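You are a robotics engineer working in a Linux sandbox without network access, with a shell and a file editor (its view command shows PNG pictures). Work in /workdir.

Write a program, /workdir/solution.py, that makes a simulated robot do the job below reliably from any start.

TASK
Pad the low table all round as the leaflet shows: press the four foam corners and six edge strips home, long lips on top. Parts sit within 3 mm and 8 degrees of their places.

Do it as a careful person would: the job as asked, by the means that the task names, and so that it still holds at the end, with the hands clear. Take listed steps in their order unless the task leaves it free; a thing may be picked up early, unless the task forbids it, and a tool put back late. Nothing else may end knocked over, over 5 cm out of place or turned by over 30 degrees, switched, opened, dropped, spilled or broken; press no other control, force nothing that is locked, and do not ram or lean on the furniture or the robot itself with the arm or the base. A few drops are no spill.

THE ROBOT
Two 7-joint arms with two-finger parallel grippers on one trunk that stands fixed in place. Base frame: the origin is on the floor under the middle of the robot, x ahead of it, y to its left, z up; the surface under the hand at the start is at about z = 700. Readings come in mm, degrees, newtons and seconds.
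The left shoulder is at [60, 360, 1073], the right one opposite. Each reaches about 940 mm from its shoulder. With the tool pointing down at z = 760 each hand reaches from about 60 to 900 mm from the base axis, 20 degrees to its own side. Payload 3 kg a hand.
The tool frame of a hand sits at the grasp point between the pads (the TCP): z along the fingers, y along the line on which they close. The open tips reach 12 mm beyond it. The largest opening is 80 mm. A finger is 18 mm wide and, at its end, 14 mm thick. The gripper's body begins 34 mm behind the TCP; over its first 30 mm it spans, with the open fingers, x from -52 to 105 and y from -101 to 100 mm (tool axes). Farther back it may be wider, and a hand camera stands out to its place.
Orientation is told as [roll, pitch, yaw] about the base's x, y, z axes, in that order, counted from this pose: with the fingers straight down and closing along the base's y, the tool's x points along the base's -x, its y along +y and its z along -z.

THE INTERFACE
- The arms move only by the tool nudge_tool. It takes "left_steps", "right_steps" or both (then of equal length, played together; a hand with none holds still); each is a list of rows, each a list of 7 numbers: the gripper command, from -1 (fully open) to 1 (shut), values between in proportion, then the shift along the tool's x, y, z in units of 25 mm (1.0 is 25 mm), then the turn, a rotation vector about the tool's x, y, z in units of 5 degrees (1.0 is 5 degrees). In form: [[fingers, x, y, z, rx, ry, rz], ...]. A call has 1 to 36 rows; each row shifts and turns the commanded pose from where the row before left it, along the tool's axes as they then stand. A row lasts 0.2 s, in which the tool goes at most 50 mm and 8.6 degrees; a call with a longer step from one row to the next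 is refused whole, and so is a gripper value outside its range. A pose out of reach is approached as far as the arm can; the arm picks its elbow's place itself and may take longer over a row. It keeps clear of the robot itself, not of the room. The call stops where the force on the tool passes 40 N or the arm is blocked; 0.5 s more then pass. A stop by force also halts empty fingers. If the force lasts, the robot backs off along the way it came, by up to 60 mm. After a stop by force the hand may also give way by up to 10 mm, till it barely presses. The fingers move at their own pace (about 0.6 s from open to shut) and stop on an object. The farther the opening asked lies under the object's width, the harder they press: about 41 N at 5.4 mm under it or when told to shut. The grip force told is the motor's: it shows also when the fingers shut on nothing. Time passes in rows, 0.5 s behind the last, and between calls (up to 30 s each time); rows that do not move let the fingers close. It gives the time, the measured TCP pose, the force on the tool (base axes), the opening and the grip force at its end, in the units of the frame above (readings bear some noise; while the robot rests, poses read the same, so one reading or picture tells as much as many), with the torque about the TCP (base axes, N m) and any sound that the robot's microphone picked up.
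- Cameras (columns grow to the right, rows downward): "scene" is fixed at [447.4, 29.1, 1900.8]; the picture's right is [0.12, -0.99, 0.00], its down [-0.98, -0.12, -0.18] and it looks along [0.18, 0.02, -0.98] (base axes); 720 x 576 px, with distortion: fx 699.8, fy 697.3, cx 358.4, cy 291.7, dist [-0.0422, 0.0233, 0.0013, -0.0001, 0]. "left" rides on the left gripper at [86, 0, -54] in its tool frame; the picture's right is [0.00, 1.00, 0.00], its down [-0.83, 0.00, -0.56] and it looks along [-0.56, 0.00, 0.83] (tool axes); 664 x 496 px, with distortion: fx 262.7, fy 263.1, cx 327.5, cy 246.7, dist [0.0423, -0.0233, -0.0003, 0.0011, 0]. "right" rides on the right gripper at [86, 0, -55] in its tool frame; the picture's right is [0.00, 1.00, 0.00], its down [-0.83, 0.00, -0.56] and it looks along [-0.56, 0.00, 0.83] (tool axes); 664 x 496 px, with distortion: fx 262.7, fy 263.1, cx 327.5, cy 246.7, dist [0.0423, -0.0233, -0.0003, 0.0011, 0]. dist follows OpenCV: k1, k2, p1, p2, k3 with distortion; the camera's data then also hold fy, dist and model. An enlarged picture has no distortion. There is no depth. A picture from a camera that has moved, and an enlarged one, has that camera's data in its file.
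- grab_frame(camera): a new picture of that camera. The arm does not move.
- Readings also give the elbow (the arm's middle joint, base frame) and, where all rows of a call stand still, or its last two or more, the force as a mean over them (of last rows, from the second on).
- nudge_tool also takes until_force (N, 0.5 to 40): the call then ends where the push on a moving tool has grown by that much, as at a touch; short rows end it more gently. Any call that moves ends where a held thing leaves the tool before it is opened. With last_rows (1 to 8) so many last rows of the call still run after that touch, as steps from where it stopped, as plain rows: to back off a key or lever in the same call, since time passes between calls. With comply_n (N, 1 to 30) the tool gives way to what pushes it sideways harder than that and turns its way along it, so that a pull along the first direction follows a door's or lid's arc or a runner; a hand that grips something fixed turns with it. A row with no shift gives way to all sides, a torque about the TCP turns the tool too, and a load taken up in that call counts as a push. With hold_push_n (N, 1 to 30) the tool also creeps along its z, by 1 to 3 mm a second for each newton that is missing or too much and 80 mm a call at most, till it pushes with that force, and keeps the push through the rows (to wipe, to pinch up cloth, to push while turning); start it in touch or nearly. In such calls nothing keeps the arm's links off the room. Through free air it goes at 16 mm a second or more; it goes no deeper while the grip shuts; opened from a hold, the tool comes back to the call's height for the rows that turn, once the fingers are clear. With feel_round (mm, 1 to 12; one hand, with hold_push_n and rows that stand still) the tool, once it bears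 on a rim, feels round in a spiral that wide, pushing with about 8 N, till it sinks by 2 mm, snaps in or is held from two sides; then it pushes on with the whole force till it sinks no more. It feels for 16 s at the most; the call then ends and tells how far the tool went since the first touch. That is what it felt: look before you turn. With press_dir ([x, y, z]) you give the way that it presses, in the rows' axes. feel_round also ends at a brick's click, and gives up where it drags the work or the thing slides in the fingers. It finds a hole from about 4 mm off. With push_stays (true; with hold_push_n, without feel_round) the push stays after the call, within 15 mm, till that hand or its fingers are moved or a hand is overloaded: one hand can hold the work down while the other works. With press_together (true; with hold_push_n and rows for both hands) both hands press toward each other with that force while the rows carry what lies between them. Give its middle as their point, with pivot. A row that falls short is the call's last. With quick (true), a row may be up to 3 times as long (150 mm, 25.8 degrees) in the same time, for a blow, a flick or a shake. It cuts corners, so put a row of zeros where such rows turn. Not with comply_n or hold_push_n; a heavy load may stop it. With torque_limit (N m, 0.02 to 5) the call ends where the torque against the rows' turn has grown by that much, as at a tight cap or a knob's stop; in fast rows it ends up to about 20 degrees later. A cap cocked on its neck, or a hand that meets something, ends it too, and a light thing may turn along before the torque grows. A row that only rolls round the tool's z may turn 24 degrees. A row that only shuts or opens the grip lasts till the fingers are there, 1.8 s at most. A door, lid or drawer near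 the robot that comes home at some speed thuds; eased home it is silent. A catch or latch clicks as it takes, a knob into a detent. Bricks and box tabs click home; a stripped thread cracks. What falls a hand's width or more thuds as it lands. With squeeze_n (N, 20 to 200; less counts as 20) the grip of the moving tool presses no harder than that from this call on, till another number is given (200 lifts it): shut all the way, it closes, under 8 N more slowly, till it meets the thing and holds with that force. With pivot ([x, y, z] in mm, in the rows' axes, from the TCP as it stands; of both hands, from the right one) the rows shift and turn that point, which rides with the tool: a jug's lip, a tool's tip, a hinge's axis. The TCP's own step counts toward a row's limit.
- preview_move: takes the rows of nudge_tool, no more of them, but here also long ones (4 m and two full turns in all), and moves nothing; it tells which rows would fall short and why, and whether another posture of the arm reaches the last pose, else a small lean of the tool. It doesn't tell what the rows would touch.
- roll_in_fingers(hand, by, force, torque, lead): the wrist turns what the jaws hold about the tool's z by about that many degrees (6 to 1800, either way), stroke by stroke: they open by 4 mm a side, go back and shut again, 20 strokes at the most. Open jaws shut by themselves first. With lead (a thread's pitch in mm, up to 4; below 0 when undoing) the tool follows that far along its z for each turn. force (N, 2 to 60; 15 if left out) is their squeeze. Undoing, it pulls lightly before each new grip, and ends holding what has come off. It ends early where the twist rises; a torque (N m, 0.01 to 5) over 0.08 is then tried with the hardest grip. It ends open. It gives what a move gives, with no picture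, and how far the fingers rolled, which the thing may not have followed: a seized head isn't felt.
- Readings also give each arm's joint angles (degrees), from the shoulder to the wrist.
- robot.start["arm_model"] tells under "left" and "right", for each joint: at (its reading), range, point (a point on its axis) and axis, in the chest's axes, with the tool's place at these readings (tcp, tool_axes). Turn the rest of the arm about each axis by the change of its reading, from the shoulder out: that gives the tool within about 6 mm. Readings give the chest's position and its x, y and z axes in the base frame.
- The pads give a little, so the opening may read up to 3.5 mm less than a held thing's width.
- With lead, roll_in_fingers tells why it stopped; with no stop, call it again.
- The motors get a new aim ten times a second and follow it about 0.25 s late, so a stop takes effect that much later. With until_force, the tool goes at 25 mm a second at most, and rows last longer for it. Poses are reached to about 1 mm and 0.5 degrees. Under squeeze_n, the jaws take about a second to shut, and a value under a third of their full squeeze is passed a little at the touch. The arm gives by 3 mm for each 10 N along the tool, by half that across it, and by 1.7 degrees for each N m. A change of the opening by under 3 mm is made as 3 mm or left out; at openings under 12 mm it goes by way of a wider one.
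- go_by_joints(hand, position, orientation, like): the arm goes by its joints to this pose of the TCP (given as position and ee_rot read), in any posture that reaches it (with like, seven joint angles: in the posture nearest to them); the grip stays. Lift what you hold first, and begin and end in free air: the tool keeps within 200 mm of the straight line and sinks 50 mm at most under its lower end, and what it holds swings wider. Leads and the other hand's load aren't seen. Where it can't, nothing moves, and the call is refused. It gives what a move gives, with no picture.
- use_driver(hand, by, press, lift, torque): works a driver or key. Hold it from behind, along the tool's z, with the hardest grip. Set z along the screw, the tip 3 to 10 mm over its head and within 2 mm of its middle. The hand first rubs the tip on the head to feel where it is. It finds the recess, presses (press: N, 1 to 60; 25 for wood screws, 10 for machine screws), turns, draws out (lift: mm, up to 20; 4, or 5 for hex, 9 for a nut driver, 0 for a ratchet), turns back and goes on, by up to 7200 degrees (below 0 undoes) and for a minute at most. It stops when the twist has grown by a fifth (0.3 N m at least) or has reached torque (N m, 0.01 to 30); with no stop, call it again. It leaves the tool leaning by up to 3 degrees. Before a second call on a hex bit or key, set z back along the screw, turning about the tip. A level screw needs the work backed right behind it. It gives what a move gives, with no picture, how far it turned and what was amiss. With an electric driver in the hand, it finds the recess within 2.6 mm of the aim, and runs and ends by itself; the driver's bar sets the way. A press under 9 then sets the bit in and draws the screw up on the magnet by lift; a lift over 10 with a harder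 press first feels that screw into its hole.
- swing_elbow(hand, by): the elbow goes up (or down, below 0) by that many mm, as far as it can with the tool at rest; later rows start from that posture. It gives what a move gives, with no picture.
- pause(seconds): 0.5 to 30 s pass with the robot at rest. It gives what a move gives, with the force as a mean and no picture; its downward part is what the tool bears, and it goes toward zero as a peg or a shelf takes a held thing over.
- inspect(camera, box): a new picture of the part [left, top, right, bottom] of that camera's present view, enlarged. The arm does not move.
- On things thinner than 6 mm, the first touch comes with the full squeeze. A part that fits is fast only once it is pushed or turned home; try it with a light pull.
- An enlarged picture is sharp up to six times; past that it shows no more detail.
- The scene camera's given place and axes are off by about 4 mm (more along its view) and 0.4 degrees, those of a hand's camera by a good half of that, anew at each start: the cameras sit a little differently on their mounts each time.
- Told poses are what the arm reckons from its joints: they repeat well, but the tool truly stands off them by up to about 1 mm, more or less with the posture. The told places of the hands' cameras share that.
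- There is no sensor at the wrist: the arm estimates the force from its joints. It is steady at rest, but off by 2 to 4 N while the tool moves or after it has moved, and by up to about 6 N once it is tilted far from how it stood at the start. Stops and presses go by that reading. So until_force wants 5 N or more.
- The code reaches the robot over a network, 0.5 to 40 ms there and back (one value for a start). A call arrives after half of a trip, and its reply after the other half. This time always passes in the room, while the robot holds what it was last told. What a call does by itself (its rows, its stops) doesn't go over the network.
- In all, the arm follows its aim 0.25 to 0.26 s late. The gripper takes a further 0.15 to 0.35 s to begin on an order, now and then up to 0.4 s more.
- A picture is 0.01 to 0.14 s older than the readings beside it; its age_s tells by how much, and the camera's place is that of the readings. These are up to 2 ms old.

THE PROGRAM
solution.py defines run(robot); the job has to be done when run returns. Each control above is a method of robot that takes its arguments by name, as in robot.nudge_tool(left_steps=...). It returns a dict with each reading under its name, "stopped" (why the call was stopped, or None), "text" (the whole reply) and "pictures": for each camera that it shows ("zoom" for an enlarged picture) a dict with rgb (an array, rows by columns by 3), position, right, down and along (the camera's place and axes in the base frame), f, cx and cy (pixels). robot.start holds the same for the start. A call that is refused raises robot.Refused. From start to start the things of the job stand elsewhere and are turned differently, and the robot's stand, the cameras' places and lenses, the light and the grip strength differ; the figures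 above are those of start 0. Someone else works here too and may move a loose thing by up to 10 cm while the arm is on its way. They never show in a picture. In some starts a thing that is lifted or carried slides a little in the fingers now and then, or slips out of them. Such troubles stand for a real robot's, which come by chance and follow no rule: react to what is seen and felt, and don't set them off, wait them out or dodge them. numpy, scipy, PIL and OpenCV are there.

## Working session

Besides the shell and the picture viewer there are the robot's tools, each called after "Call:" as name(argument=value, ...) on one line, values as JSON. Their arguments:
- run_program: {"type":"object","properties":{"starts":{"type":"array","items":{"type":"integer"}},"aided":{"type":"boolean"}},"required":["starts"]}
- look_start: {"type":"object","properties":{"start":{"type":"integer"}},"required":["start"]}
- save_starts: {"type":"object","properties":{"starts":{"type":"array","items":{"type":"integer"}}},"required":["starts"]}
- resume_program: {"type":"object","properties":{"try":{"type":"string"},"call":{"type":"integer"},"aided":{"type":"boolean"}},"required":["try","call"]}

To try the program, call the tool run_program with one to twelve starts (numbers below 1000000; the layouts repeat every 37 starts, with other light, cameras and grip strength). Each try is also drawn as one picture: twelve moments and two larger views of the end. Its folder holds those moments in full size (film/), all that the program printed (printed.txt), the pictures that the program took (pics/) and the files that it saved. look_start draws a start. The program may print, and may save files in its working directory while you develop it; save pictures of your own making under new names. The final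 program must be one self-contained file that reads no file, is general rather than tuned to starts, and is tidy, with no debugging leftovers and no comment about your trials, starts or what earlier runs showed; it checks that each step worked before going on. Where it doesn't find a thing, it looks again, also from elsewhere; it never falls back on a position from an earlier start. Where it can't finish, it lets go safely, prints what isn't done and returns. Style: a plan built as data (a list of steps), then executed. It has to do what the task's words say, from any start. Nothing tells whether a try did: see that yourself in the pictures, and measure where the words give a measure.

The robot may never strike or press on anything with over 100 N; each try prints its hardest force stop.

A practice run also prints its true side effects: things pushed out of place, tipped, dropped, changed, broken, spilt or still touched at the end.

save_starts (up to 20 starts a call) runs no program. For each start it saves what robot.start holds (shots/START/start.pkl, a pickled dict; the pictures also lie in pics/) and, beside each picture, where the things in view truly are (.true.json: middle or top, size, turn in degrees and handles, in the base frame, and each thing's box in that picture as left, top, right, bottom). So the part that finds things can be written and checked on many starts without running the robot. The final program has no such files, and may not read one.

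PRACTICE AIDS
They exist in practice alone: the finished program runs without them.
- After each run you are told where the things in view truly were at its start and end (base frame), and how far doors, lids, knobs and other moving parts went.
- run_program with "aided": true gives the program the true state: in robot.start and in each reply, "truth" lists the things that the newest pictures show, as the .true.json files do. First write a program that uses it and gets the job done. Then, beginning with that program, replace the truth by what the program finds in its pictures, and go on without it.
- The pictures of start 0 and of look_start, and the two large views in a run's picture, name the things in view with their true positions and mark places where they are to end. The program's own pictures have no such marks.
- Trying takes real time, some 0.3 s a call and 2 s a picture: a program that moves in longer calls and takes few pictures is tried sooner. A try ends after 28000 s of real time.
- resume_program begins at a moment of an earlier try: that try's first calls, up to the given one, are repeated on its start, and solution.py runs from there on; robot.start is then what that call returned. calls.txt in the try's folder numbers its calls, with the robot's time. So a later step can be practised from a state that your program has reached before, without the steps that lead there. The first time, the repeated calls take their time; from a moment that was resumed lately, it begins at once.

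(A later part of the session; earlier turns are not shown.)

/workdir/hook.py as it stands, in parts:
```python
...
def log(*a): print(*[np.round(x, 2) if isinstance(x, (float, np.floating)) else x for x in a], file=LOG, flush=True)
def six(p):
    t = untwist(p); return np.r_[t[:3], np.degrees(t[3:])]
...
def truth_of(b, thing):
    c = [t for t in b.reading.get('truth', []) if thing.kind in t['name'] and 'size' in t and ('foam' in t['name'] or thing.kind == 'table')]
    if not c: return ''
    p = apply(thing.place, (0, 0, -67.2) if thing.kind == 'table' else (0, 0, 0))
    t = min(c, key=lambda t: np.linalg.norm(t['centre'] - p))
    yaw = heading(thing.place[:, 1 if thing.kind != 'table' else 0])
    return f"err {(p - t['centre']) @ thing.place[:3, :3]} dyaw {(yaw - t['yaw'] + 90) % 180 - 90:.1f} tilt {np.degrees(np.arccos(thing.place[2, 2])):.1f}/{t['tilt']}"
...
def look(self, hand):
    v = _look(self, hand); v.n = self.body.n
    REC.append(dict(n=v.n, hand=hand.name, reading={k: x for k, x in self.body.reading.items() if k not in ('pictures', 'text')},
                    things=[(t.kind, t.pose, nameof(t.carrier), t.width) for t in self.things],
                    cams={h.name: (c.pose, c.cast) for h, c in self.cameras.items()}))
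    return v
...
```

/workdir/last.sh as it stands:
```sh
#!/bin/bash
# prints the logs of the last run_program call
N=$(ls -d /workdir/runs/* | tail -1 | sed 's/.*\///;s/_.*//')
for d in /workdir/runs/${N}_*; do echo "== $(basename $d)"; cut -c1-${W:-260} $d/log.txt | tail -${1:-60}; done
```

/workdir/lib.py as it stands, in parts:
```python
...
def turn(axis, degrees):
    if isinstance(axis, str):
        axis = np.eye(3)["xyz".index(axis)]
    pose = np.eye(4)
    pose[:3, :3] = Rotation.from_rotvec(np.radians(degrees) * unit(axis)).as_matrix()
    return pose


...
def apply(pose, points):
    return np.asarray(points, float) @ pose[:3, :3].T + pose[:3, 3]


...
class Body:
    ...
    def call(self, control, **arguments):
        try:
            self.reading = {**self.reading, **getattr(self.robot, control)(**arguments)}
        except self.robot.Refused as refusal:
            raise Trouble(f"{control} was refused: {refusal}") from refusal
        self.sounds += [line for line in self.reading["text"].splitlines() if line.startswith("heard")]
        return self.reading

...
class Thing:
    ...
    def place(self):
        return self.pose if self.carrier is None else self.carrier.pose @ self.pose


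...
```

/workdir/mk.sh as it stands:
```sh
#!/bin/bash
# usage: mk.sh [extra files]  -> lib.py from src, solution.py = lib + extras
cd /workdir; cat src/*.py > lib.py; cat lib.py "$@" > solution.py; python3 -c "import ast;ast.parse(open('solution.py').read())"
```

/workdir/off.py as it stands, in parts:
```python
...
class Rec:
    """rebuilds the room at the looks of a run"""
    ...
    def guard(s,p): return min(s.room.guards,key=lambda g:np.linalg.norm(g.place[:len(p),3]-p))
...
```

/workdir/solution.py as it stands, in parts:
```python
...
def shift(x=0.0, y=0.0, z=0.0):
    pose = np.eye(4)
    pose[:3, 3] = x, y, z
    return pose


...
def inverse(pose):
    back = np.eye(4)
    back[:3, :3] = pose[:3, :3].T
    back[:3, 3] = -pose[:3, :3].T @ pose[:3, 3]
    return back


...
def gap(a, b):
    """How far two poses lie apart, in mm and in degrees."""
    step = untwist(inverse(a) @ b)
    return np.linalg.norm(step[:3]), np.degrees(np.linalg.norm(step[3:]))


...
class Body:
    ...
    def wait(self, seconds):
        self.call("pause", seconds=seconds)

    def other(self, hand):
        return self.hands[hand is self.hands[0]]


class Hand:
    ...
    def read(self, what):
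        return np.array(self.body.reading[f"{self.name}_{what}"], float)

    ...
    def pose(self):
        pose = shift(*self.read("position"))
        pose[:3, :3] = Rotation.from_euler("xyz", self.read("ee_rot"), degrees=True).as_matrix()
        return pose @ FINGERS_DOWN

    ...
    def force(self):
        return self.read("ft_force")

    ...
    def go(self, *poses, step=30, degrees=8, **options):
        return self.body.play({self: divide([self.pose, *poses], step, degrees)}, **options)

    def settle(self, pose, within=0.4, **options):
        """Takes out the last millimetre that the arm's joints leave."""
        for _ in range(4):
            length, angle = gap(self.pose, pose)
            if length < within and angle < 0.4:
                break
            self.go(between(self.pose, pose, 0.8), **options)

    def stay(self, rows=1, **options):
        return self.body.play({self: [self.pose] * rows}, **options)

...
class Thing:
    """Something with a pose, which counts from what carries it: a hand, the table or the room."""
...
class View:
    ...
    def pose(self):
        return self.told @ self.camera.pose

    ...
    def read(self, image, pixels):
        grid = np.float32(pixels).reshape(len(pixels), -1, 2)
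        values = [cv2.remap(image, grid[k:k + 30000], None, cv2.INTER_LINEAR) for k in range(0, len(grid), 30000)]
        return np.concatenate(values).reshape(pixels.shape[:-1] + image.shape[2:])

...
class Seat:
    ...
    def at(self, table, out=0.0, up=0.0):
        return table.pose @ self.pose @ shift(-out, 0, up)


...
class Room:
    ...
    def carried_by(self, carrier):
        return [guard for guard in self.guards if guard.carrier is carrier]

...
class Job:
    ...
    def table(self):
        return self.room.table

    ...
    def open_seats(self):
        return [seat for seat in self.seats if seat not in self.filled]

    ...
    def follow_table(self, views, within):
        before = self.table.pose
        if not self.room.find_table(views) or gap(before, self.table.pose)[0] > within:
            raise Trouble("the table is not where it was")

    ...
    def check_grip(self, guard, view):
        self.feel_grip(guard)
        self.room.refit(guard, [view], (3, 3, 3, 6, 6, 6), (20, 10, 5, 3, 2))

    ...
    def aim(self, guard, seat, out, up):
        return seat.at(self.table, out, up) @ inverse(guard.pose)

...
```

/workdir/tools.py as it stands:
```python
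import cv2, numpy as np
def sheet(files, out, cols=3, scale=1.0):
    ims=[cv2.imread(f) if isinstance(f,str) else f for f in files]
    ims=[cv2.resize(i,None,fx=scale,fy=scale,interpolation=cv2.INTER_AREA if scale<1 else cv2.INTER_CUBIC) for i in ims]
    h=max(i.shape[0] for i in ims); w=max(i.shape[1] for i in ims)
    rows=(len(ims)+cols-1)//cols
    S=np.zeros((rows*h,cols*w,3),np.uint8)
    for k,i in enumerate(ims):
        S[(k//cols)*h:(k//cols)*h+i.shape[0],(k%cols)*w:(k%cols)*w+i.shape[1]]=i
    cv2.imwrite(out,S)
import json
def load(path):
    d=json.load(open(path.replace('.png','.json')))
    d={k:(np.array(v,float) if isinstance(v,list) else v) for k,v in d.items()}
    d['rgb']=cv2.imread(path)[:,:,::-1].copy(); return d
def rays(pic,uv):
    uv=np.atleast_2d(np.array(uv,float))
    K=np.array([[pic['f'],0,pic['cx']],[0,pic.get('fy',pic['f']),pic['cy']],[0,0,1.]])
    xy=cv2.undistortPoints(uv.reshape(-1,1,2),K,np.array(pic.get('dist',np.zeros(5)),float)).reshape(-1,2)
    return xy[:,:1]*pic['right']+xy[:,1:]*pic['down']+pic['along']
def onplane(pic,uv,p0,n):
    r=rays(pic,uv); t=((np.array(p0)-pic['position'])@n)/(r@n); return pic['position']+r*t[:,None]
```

View /workdir/pics/a.png

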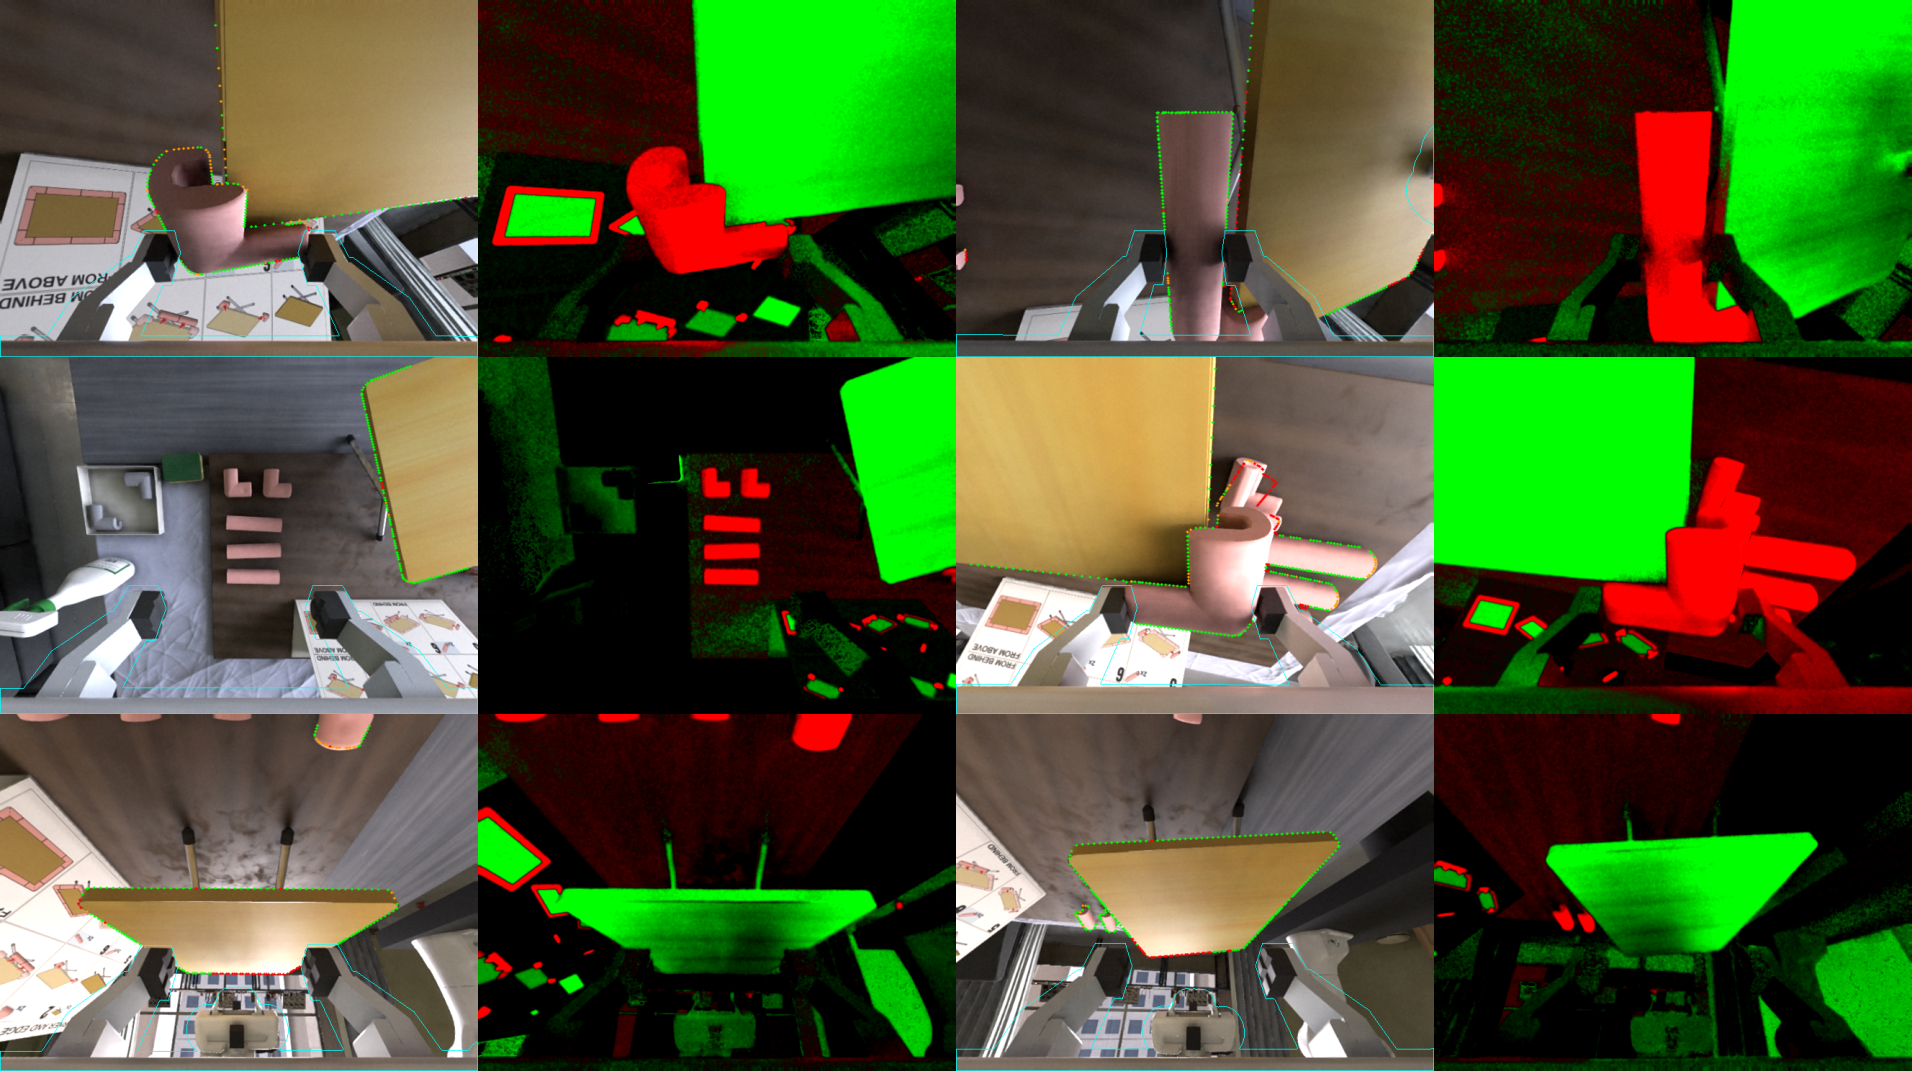

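```bash
cd /workdir; cat > res.py <<'E'
"""usage: res.py run look script  -> solution.py that restores the job's state at that look and runs script's test(job)"""
import sys, pickle, base64, subprocess, re
run, n, script = sys.argv[1], int(sys.argv[2]), sys.argv[3]
R = {r['n']: r for r in pickle.load(open(f'runs/{run}/rec.pkl', 'rb'))}
r = R[max(k for k in R if k <= n)]
first = next(iter(R.values()))['reading']
state = dict(r, reading=None, model=first['arm_model'], n=n)
def plain(x):
    import numpy as np
    if isinstance(x, np.ndarray): return ('A', x.tolist())
    if isinstance(x, np.generic): return x.item()
    if isinstance(x, dict): return {k: plain(v) for k, v in x.items()}
    if isinstance(x, (list, tuple)): return [plain(v) for v in x]
    return x
open('restore.py', 'w').write(f'''
def unplain(x):
    if isinstance(x, tuple): return np.array(x[1])
    if isinstance(x, dict): return {{k: unplain(v) for k, v in x.items()}}
    if isinstance(x, list): return [unplain(v) for v in x]
    return x
STATE = unplain({plain(state)!r})
def restored(robot):
    robot.start['arm_model'] = STATE['model']
    job = Job(robot); room = job.room; H = {{h.name: h for h in job.hands}}; T = STATE['things']; job.body.n = STATE['n']
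    JOB.append(job)
    for k, (p, c) in STATE['cams'].items(): room.cameras[H[k]].pose, room.cameras[H[k]].cast = p, c
    room.table = Thing('table', T[0][1])
    room.guards = [Thing(k, p, {{'table': room.table, **H}}.get(c), w) for k, p, c, w in T[2:]]
    for g in room.carried_by(room.table): job.filled[min(job.seats, key=lambda s: gap(s.pose, g.pose)[0])] = g
    job.home = STATE.get('home', room.table.pose)
    for h in job.hands:
        held = room.carried_by(h)
        h.asked = STATE['asked'][h.name] if 'asked' in STATE else held[0].width - 6.5 if held else h.opening
        if h.opening < 3 and h.force[2] > 8: job.holder = h; h.asked = 0
    return job
def run(robot):
    try: test(restored(robot))
    except Exception: log(traceback.format_exc()); raise
    finally: pickle.dump(REC, open('rec.pkl', 'wb'))
''')
subprocess.run(['./mk.sh', 'hook.py', 'restore.py', script])
E
python3 - <<'E'
s=open('/workdir/hook.py').read()
s=s.replace("cams={h.name: (c.pose, c.cast) for h, c in self.cameras.items()}))","cams={h.name: (c.pose, c.cast) for h, c in self.cameras.items()}, asked={h.name: h.asked for h in self.body.hands}, home=JOB[0].home if JOB else None))")
open('/workdir/hook.py','w').write(s)
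E
cat > x1.py <<'E'
def test(job):
    b=job.body; guard=[g for g in job.room.guards if isinstance(g.carrier,Hand)][0]; hand=guard.carrier; other=b.other(hand); seat=job.open_seats[0]
    v=job.room.look(hand); job.check_grip(guard,v); job.follow_table([v],15)
    other.stay(4,hold_push_n=26,push_stays=True); log(b.reading['text'][:600]); log('holder',other.force,other.pose[:3,3])
    S=seat.at(job.table)
    for up,roll in ((-0.3,0),(-1.5,0),(-3,0),(1,0)):
        hand.go(job.aim(guard,seat,23,2.5)); hand.settle(job.aim(guard,seat,23,2.5)); free=hand.force
        hand.go(job.aim(guard,seat,23,up),step=1); log('== up',up)
        for d in range(23,5,-2):
            f=(hand.force-free)@S[:3,:3]
            log(d,six(inverse(S)@guard.place),'F',f,'T',hand.read('ft_torque')@S[:3,:3]*10,'hold',other.force)
            if f[0]<-12: break
            hand.go(shift(*2*S[:3,0])@hand.pose,step=1)
        log(truth_of(b,guard),truth_of(b,job.table))
        hand.go(shift(*-(23-d)*S[:3,0])@hand.pose,step=2)
        v=job.room.look(hand); job.check_grip(guard,v); job.follow_table([v],15)
    hand.go(job.aim(guard,seat,23,-12),step=1,until_force=6); log(b.reading['text'][:900]); log('holder',other.force,other.pose[:3,3])
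    b.wait(1); log('holder',other.force,other.pose[:3,3])
E
python3 res.py 020_start36 213 x1.py
```

```text
(no output)
```

Call:
resume_program(try="020_start36", call=213, aided=true)

```text
start 36: the program ran to its end; ended at 357 s after 69 calls; force stops 2, the hardest at 40 N; side effects: low table is still touched; low guard0 is still touched; picture: runs/021_start36/film.png
truly, at the start (base frame, mm): low table middle [710.0, 80.0, 788.0], turned -90.0 degrees; foam corner piece middle [618.0, 355.0, 732.0], turned 41.0 degrees; foam corner piece middle [617.0, -206.0, 732.0], turned 44.0 degrees; foam corner piece middle [617.0, -304.0, 732.0], turned 47.0 degrees; foam corner piece middle [616.0, 449.0, 732.0], turned 50.0 degrees; foam edge strip middle [711.0, 415.0, 732.0], turned -88.0 degrees; foam edge strip middle [711.0, -255.0, 732.0], turned -93.0 degrees; foam edge strip middle [783.0, 415.0, 732.0], turned -91.0 degrees; foam edge strip middle [783.0, -255.0, 732.0], turned -88.0 degrees; foam edge strip middle [855.0, 415.0, 732.0], turned -93.0 degrees; foam edge strip middle [855.0, -255.0, 732.0], turned -91.0 degrees; sponge middle [572.0, -435.0, 716.0]
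truly, at the end (base frame, mm): low table middle [551.0, 70.0, 781.0], turned -82.0 degrees; foam corner piece middle [638.0, 278.0, 862.0], turned 143.0 degrees; foam corner piece middle [617.0, -206.0, 732.0], turned 44.0 degrees; foam corner piece middle [617.0, -304.0, 732.0], turned 47.0 degrees; foam corner piece middle [651.0, 318.0, 732.0], turned -139.0 degrees; foam edge strip middle [711.0, 415.0, 732.0], turned -88.0 degrees; foam edge strip middle [711.0, -255.0, 732.0], turned -93.0 degrees; foam edge strip middle [783.0, 415.0, 732.0], turned -91.0 degrees; foam edge strip middle [783.0, -255.0, 732.0], turned -88.0 degrees; foam edge strip middle [855.0, 415.0, 732.0], turned -93.0 degrees; foam edge strip middle [855.0, -255.0, 732.0], turned -91.0 degrees; dark work board middle [835.0, 80.0, 707.0], turned -90.0 degrees; guard leaflet middle [1029.0, 80.0, 848.0], turned -90.0 degrees
truly, parts that move: spray bottle trigger turns from 0 (shut) to 20 (open) degrees: -0 at the start, -0 to -0 on the way, -0 at the end
```

```bash
cd /workdir; W=330 ./last.sh 130
```

```text
== 021_start36
  #214 fit corner left ok 0.91 71 moved [ 0.2  0.   0.  -0.  -0.3 -0.2] err [ 0.1  0.4 -0.1] dyaw -0.4 tilt 5.6/85 open 66.8 19.4N
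  #214 fit table None ok 0.90 36 moved [-0.2  0.  -0.   0.  -0.  -0. ] err [0.4 0.6 0.3] dyaw -0.2 tilt 6.0/6 
time: 289.2
left_position: [647.2, 276.0, 877.9]
left_ee_rot: [-7.8, -3.4, 7.4]
left_ft_force: [0.4, 0.4, 0.1]
left_mean force: [0.27, 0.45, 0.09]
left_ft_torque: [-0.11, 0.05, -0.03]
left_opening: 66.8
left_gripper_force: 19.4
left_joint angles: [19.0, 22.3, -11.6, 121.4, 20.3, 33.0, -1.1]
left_elbow: [248.9, 312.0, 1334.9]
right_position: [484.7, 15.9, 859.1]
right_ee_rot: [-6.3, 3.2, 97.1]
right_ft_force: [-5.3, -6.1, 27.7]
right_mean force: [-4.24, -5.18, 26.01]
right_still pressing with: 26
right_ft_torque: [0.37, 0.03, 0.22]
right_opening: 0.0
right_gripper_force: 0.2
right_joint angles:
holder [-5.3 -6.1 27.7] [484.7  15.9 859.1]
== up -0.3
23 [-23.4  -0.7   0.8  -0.1   0.   -0.1] F [-0.5  0.6  1.8] T [-1.3 -2.2  2. ] hold [-2.  -4.  26.4]
21 [-20.8  -0.5   0.8  -0.1  -0.1  -0.1] F [-2.6 -0.9  2.4] T [-1.4 -2.8  0.7] hold [-3.8 -5.3 26.5]
19 [-19.3  -0.4   0.9  -0.1  -0.1  -0. ] F [-1.6 -1.2  3.2] T [-1.1 -1.8  1.1] hold [-1.5 -3.9 26.2]
17 [-16.9  -0.4   1.    0.   -0.1  -0. ] F [-2.9  0.1  4.1] T [-2.  -2.2  1. ] hold [-2.8 -4.8 25.9]
15 [-14.9  -0.4   0.8   0.   -0.1  -0. ] F [-1.8 -0.6  4.2] T [-1.1 -1.5  1.8] hold [-1.5 -4.3 26.6]
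13 [-12.7  -0.4   0.7   0.   -0.1  -0. ] F [-1.8 -0.2  3.7] T [-1.9 -1.6  1.7] hold [-3.3 -5.5 27.1]
11 [-11.1  -0.    0.9   0.   -0.1  -0. ] F [-1.7 -0.8  4.7] T [-2.  -1.5  1.5] hold [-2.8 -5.  26.2]
9 [-8.8 -0.2  0.9  0.  -0.1 -0. ] F [-2.7 -0.9  5.3] T [-1.7 -2.4  0.9] hold [-1.1 -3.7 26. ]
7 [-8.6 -0.3  0.8  0.2  0.   0.1] F [-5.9  0.8  3.8] T [-1.2 -2.1  1. ] hold [-2.8 -5.  26.2]
err [ 0.1  0.2 -0.4] dyaw -0.4 tilt 6.1/85 err [0.4 0.6 0.3] dyaw -0.2 tilt 6.0/6
  #232 fit corner left ok 0.85 70 moved [-0.4  0.  -0.4  0.1  0.4  0.4] err [-0.7 -0.1  0.1] dyaw -0.1 tilt 6.2/85 open 66.8 19.8N
  #232 fit table None ok 0.97 29 moved [ 0.4 -0.1  0.  -0.   0.1 -0. ] err [0.7 0.5 0.3] dyaw -0.3 tilt 6.0/6 
== up -1.5
23 [-23.1   0.1  -0.1   0.3   0.2  -0.3] F [ 0.3 -0.   5.2] T [-1.8 -2.3 -0.5] hold [-0.4 -3.2 25.4]
21 [-22.4  -0.1   0.4   0.3   0.3  -0.1] F [-2.8  1.3  3.8] T [-1.6 -2.1  0.7] hold [-0.7 -3.3 25.5]
19 [-20.6  -0.1   0.1   0.2   0.3  -0.1] F [-2.9 -0.5  3.2] T [-1.  -2.9 -0.1] hold [-2.5 -4.3 25.8]
17 [-18.6  -0.1   0.4   0.3   0.3  -0.1] F [-1.9 -0.5  4.2] T [-0.6 -1.3  0. ] hold [-3.  -4.9 26.8]
15 [-16.8   0.    0.2   0.3   0.3  -0.1] F [-1.7 -1.4  4.9] T [-0.5 -2.  -0.7] hold [-0.6 -2.9 24.5]
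13 [-14.1  -0.3   0.3   0.3   0.3  -0.1] F [-2.9  1.5  4.6] T [-2.5 -1.9 -0.1] hold [-1.9 -4.3 27. ]
11 [-12.2  -0.3   0.5   0.3   0.3  -0.1] F [-1.9 -1.3  4. ] T [-0.4 -1.7  0.2] hold [-1.1 -3.3 25.2]
9 [-10.8  -0.5   0.3   0.5   0.3  -0.1] F [-3.3  0.5  4.6] T [-0.4 -2.7  0.1] hold [-2.  -4.2 27. ]
7 [-9.4 -0.3  0.5  0.5  0.4  0.1] F [-5.2 -2.   5.2] T [ 1.4 -2.1  0.8] hold [-0.9 -3.2 25.6]
err [-0.1  0.8 -0.6] dyaw -0.3 tilt 6.6/85 err [0.7 0.5 0.3] dyaw -0.3 tilt 6.0/6
  #249 fit corner left ok 0.92 71 moved [-0.4  0.3  0.1 -0.  -0.1 -0. ] err [-0.6  1.1 -0.1] dyaw 0.3 tilt 6.2/85 open 66.8 19.8N
  #249 fit table None ok 0.97 29 moved [-0.2 -0.1  0.  -0.  -0.   0. ] err [0.5 0.4 0.4] dyaw -0.3 tilt 6.0/6 
== up -3
23 [-23.6   0.5  -0.4   0.5  -0.3   0. ] F [-0.  -1.3  6.5] T [ 0.3 -3.3  1. ] hold [-3.1 -4.1 26.2]
21 [-23.4   0.4  -0.4   0.6  -0.3   0.2] F [-2.3 -0.2  7.4] T [ 0.  -3.6  1.7] hold [-3.2 -4.2 26.2]
19 [-21.9   0.2  -0.1   0.6  -0.2   0.1] F [-3.3 -0.3  7.2] T [-2.7 -3.  -0.6] hold [-2.6 -4.  27.3]
17 [-19.4   0.1  -0.    0.6  -0.2   0.1] F [-2.8 -2.2  8.7] T [-1.9 -2.5 -0.5] hold [-0.7 -2.4 24.7]
15 [-17.7  -0.2   0.    0.5  -0.2   0.2] F [-3.7 -0.   6.9] T [-0.8 -4.1  0.7] hold [-1.6 -2.9 25.2]
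13 [-15.2   0.1  -0.2   0.6  -0.3   0.2] F [-3.6 -1.9  7.3] T [-0.4 -3.5  0.9] hold [-1.1 -2.8 25.1]
11 [-13.6   0.2  -0.    0.7  -0.2   0.2] F [-3.8 -1.   6.5] T [-1.4 -3.7  0.3] hold [-1.2 -3.1 25.8]
9 [-11.6  -0.   -0.    0.7  -0.2   0.2] F [-2.6 -1.   7.4] T [-1.5 -2.4  0.7] hold [-2.2 -3.8 27.1]
7 [-10.1   0.1   0.1   0.7  -0.1   0.3] F [-4.1 -0.8  6.3] T [-1.5 -2.6  1.3] hold [-3.1 -4.2 26. ]
err [-0.8  1.   0.1] dyaw -0.0 tilt 6.4/86 err [0.5 0.4 0.4] dyaw -0.3 tilt 6.0/6
  #264 fit corner left ok 0.93 75 moved [-0.1  0.1  0.1 -0.1 -0.2 -0.3] err [-0.9  1.1 -0.4] dyaw 0.2 tilt 5.8/86 open 66.8 19.3N
  #264 fit table None ok 0.97 30 moved [-0.  -0.1  0.  -0.  -0.1  0.1] err [-0.4  0.4  0.4] dyaw -0.2 tilt 6.0/6 
== up 1
23 [-23.6  -0.4   1.5   0.3  -0.4  -0.1] F [-0.6  0.7 -0.1] T [-0.9 -1.6 -0.7] hold [-1.7 -2.9 25.6]
21 [-20.9  -0.4   0.9   0.2  -0.3  -0.2] F [-0.5  0.8  0. ] T [-1.5 -2.  -0.3] hold [-3.2 -4.  26.6]
19 [-19.7  -0.4   1.6   0.2  -0.3  -0.1] F [-1.1  0.   0.7] T [-0.8 -1.9  0.3] hold [-1.6 -2.9 26.2]
17 [-17.3  -1.    1.3   0.2  -0.3  -0.1] F [-1.1  0.3 -0. ] T [-1.9 -1.8  0.3] hold [-2.4 -3.7 27.3]
15 [-15.2  -0.7   1.3   0.3  -0.4  -0.1] F [-0.7  0.1  1.3] T [-2.2 -1.7  1. ] hold [-2.9 -3.6 25.9]
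13 [-12.6  -0.8   0.9   0.2  -0.3  -0.1] F [-0.7 -0.2 -0.4] T [-1.4 -0.4  1.3] hold [-2.5 -3.8 27.4]
11 [-11.8  -0.5   1.    0.2  -0.1   0.1] F [-3.3  2.7 -1.9] T [-2.4 -0.6  1.6] hold [-2.  -3.1 25.7]
9 [-10.9  -0.7   0.9   0.4  -0.1   0.1] F [-6.2  1.7 -1.9] T [-1.8 -1.3  1.5] hold [-3.3 -3.7 26.4]
7 [-10.3  -0.9   1.1   0.4  -0.    0.5] F [-7.6  1.3 -2.1] T [-1.9 -0.8  2.1] hold [-4.8 -4.2 26.5]
err [-0.9  0.3  0.4] dyaw -0.8 tilt 6.3/85 err [ 0.5 -0.8  0.3] dyaw -0.2 tilt 6.0/6
  #280 fit corner left ok 0.91 70 moved [ 0.2  0.  -0.3  0.2  0.2  0.2] err [-0.3  1.2 -0.2] dyaw -0.4 tilt 6.4/85 open 66.8 19.6N
  #280 fit table None ok 0.93 28 moved [ 0.5 -0.2  0.1 -0.  -0.  -0.1] err [0.1 0.1 0.5] dyaw -0.3 tilt 6.1/6 
    #281 stopped in row 3 (left hand): the force on the tool changed by as much as was asked; the commanded pose now li []
time: 355.4
left_position: [645.3, 273.6, 875.3]
left_ee_rot: [-7.6, -3.8, 7.2]
left_ft_force: [0.9, 0.0, 0.9]
left_ft_torque: [0.0, 0.02, 0.13]
left_opening: 66.8
left_gripper_force: 19.7
left_joint angles: [18.4, 22.2, -10.6, 122.0, 19.7, 31.8, -0.6]
left_elbow: [249.0, 313.0, 1334.9]
right_position: [485.6, 17.0, 859.0]
right_ee_rot: [-6.3, 3.1, 97.0]
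right_ft_force: [-1.4, -0.5, 24.2]
right_still pressing with: 26
right_ft_torque: [0.2, 0.12, 0.02]
right_opening: 0.0
right_gripper_force: 0.1
right_joint angles: [34.3, 21.5, 7.6, 125.4, -17.5, 30.9, -41.0]
right_elbow: [212.0, -243.1, 1337.1]
left joints allow a turn about the tool's z of: [260.0, -140.0]
chest position: [-0.5, -0.1, 1073.1]
chest axes: [[1.0, 0.0, 0.0004], [0.0, 1.0, 0.0], [-0.0004, 0.0, 1.0]]
stops so far: 2, the hardest at 40 N
stopped in row 3 (left hand): the force on the tool changed by as much as was asked; the
holder [-1.4 -0.5 24.2] [485.6  17.  859. ]
holder [-3.5 -1.4 25.2] [485.5  17.  859. ]
```

```bash
cd /workdir; cat > x1.py <<'E'
def test(job):
    b=job.body; guard=[g for g in job.room.guards if isinstance(g.carrier,Hand)][0]; hand=guard.carrier; other=b.other(hand); seat=job.open_seats[0]
    v=job.room.look(hand); job.check_grip(guard,v); job.follow_table([v],15)
    other.stay(4,hold_push_n=28,push_stays=True)
    S=seat.at(job.table)
    for up,rx,ry in ((-1,0,0),(-1,0,3),(-1,0,-3),(-1,2,0),(-1,-2,0)):
        aim=lambda d,up: S@shift(-d,0,up)@turn('x',rx)@turn('y',ry)@inverse(guard.pose)
        hand.go(aim(23,2.5)); hand.settle(aim(23,2.5)); free=hand.force
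        hand.go(aim(23,up),aim(13,up),step=1); log('== up',up,rx,ry)
        for d in range(13,-8,-2):
            f=(hand.force-free)@S[:3,:3]
            log(d,six(inverse(S)@guard.place),'F',f,'hold',other.force)
            if f[0]<-14 or job.snapped: break
            hand.go(shift(*2*S[:3,0])@hand.pose,step=1)
        log(truth_of(b,guard),truth_of(b,job.table))
        if job.snapped: return
        zoom(b,hand,guard.place[:3,3],100)
        hand.go(shift(*-(23-d)*S[:3,0])@hand.pose,step=2)
        v=job.room.look(hand); job.check_grip(guard,v); job.follow_table([v],15)
def zoom(b, hand, P, half=60):
    cam = hand.pose @ shift(86, 0, -54) @ turn('y', -34) @ turn('z', 90)
    q = apply(inverse(cam), P); u, v = 329 + 262 * q[0] / q[2], 247 + 262 * q[1] / q[2]
    u = np.clip(u, half, 664 - half); v = np.clip(v, half * .75, 496 - half * .75)
    b.call('inspect', camera=hand.name, box=[int(u - half), int(v - half * .75), int(u + half), int(v + half * .75)])
E
python3 res.py 020_start36 213 x1.py
```

```text
(no output)
```

Call:
resume_program(try="020_start36", call=213, aided=true)

```text
start 36: the program ran to its end; ended at 308 s after 18 calls; force stops 0; side effects: low table is still touched; low guard0 is still touched; picture: runs/022_start36/film.png
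truly, at the start (base frame, mm): low table middle [710.0, 80.0, 788.0], turned -90.0 degrees; foam corner piece middle [618.0, 355.0, 732.0], turned 41.0 degrees; foam corner piece middle [617.0, -206.0, 732.0], turned 44.0 degrees; foam corner piece middle [617.0, -304.0, 732.0], turned 47.0 degrees; foam corner piece middle [616.0, 449.0, 732.0], turned 50.0 degrees; foam edge strip middle [711.0, 415.0, 732.0], turned -88.0 degrees; foam edge strip middle [711.0, -255.0, 732.0], turned -93.0 degrees; foam edge strip middle [783.0, 415.0, 732.0], turned -91.0 degrees; foam edge strip middle [783.0, -255.0, 732.0], turned -88.0 degrees; foam edge strip middle [855.0, 415.0, 732.0], turned -93.0 degrees; foam edge strip middle [855.0, -255.0, 732.0], turned -91.0 degrees; sponge middle [572.0, -435.0, 716.0]
truly, at the end (base frame, mm): low table middle [550.0, 69.0, 781.0], turned -82.0 degrees; foam corner piece middle [626.0, 261.0, 861.0], turned 143.0 degrees; foam corner piece middle [617.0, -206.0, 732.0], turned 44.0 degrees; foam corner piece middle [617.0, -304.0, 732.0], turned 47.0 degrees; foam corner piece middle [651.0, 318.0, 732.0], turned -139.0 degrees; foam edge strip middle [711.0, 415.0, 732.0], turned -88.0 degrees; foam edge strip middle [711.0, -255.0, 732.0], turned -93.0 degrees; foam edge strip middle [783.0, 415.0, 732.0], turned -91.0 degrees; foam edge strip middle [783.0, -255.0, 732.0], turned -88.0 degrees; foam edge strip middle [855.0, 415.0, 732.0], turned -93.0 degrees; foam edge strip middle [855.0, -255.0, 732.0], turned -91.0 degrees; dark work board middle [835.0, 80.0, 707.0], turned -90.0 degrees; guard leaflet middle [1029.0, 80.0, 848.0], turned -90.0 degrees
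```

```bash
cd /workdir; W=200 ./last.sh 130
```

```text
== 022_start36
  #214 fit corner left ok 0.89 74 moved [-0.1  0.   0.2 -0.2 -0.4 -0.3] err [-0.   0.3  0.1] dyaw -0.5 tilt 5.4/85 open 66.8 19.7N
  #214 fit table None ok 0.95 38 moved [-0.1 -0.2  0.1 -0.   0.  -0. ] err [0.5 0.3 0.4] dyaw -0.2 tilt 6.0/6 
== up -1 0 0
13 [-14.7   0.2   1.2   0.3  -0.   -0.1] F [-4.3 -0.8  7.6] hold [-2.1 -5.2 28. ]
11 [-12.7   0.4   0.8   0.3  -0.4   0.1] F [-3.5 -0.6  6.7] hold [-0.9 -3.9 25.5]
9 [-10.7   0.3   0.8   0.4  -0.2   0.2] F [-3.2 -1.2  6.4] hold [-1.2 -4.5 27.3]
7 [-8.6  0.3  1.   0.4 -0.2  0.3] F [-3.4 -0.6  6.4] hold [-2.7 -5.2 26.8]
5 [-7.8  0.2  0.8  0.4 -0.1  0.5] F [-7.9  1.   3.8] hold [-1.2 -4.4 27.3]
3 [-7.4  0.1  0.8  0.4  0.   0.8] F [-10.3   2.    4.2] hold [-2.6 -5.3 26.8]
1 [-6.8  0.1  1.   0.5  0.1  0.8] F [-13.3  -1.4   4.8] hold [-2.3 -5.9 28.8]
-1 [-5.3 -0.1  0.8  0.6  0.1  0.9] F [-13.2   2.    4. ] hold [-3.7 -6.3 28.3]
-3 [-3.2 -0.2  0.9  0.7  0.1  0.9] F [-11.5  -2.9   8.1] hold [-0.3 -3.9 25.7]
-5 [-0.8 -0.1  0.7  0.7  0.   0.8] F [-11.7  -2.1   6.6] hold [-0.3 -4.2 25.9]
    #231  ['heard: snap']
-7 [ 0.7 -0.2  0.9  0.7  0.1  0.3] F [-15.5  -1.4   3.7] hold [-3.1 -6.1 27.3]
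err [-0.5  0.8 -0. ] dyaw -0.2 tilt 6.6/85 err [ 0.3 -0.7  0.3] dyaw -0.2 tilt 6.0/6
```

```bash
cd /workdir; cat > t16.py <<'E'
from off import *
r=Rec('runs/020_start22')
for n,y,xs in ((231,270,range(384,416,2)),(231,60,range(404,440,3)),(52,225,range(302,320,1))):
    v=r.at(n); print(n,v.camera.cast*100)
    for x in xs:
        c=v.rgb[y-2:y+3,x].mean(0); print(x,c,(np.log((c[:2]+4)/(c[1:]+4))-v.camera.cast)*100,v.colours['yellow'][y,x]*100)
E
python3 t16.py
```

```text
231 [ 0.5 -3.5]
384 [65.2 63.9 69. ] [ 1.6 -3.8] 0.0
386 [64.9 61.7 64.6] [ 4.3 -0.9] 0.0
388 [65.9 62.6 64.7] [4.4 0.5] 0.0
390 [67.7 64.1 66. ] [4.6 0.7] 0.0
392 [35.8 29.6 28.6] [16.3  6.5] 0.0
394 [23.8 13.8  6.9] [44.4 52.5] 0.0
396 [28.2 16.5  6.1] [44.5 74. ] 9.718658
398 [32.3 18.5  8.1] [47.4 65.8] 1.8890046
400 [34.1 20.   7.5] [45.5 77.6] 14.658615
402 [33.8 19.8  6.9] [45.8 82.1] 16.962652
404 [38.2 21.9  8.3] [48.4 78.1] 8.153073
406 [42.6 25.8 11.5] [44.1 68.8] 12.956297
408 [67.3 53.5 36. ] [21.1 39.7] 48.25617
410 [71.9 60.  37.4] [16.6 47.1] 80.022934
412 [74.7 63.  38.2] [15.7 49.7] 90.22075
414 [73.1 61.5 37. ] [15.8 50.4] 92.13309
231 [ 0.5 -3.5]
404 [45.9 42.2 41.2] [7.1 5.9] 2.419823
407 [47.1 42.9 41.4] [8.1 6.8] 4.018001
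410 [51.7 40.4 21.1] [22.2 60.4] 75.2247
413 [54.  40.1 15. ] [27.  87.6] 100.0
416 [53.4 41.  15.2] [23.9 88.6] 100.0
419 [53.7 40.5 15.1] [25.5 88.4] 100.0
422 [53.5 40.3 14.4] [25.7 91. ] 100.0
425 [52.2 39.7 13.9] [24.7 92.9] 100.0
428 [53.5 40.5 15.4] [25.2 86.5] 100.0
431 [67.2 54.4 25.8] [19.3 70.7] 100.0
434 [69.1 56.7 26.4] [18.3 72.5] 100.0
437 [69.  55.9 26.3] [19.2 71.7] 100.0
52 [ 0.5 -3.5]
302 [61.6 52.8 48. ] [13.9 12.3] 2.7822506
303 [61.  52.4 47.2] [13.7 13.2] 1.4485115
304 [61.  52.6 48.2] [13.4 11.6] 0.0
305 [62.  52.6 48.4] [14.9 11.2] 0.0
306 [61.2 52.2 47.6] [14.4 12. ] 0.0
307 [62.  50.8 44.8] [18.1 15.1] 0.0
308 [62.6 50.2 41.4] [20.1 21.2] 2.3015225
309 [67.  53.6 44.6] [20.4 20.5] 3.7668676
310 [69.  56.8 48.2] [17.8 18.8] 1.7889563
311 [63.  50.4 42.6] [20.4 19. ] 0.0
312 [44.4 31.8 22.2] [29.7 34.7] 14.958904
313 [37.  25.8  9.8] [31.4 80.5] 64.63093
314 [53.4 40.8 15.8] [24.3 85.2] 100.0
315 [93.8 78.8 44.4] [16.2 57.2] 100.0
316 [101.8  84.6  45.8] [17.3 61.1] 100.0
317 [101.4  83.8  43.2] [17.8 65.6] 100.0
318 [101.6  83.4  42.2] [18.5 67.3] 100.0
319 [104.   86.   44.8] [17.8 64.7] 100.0
```

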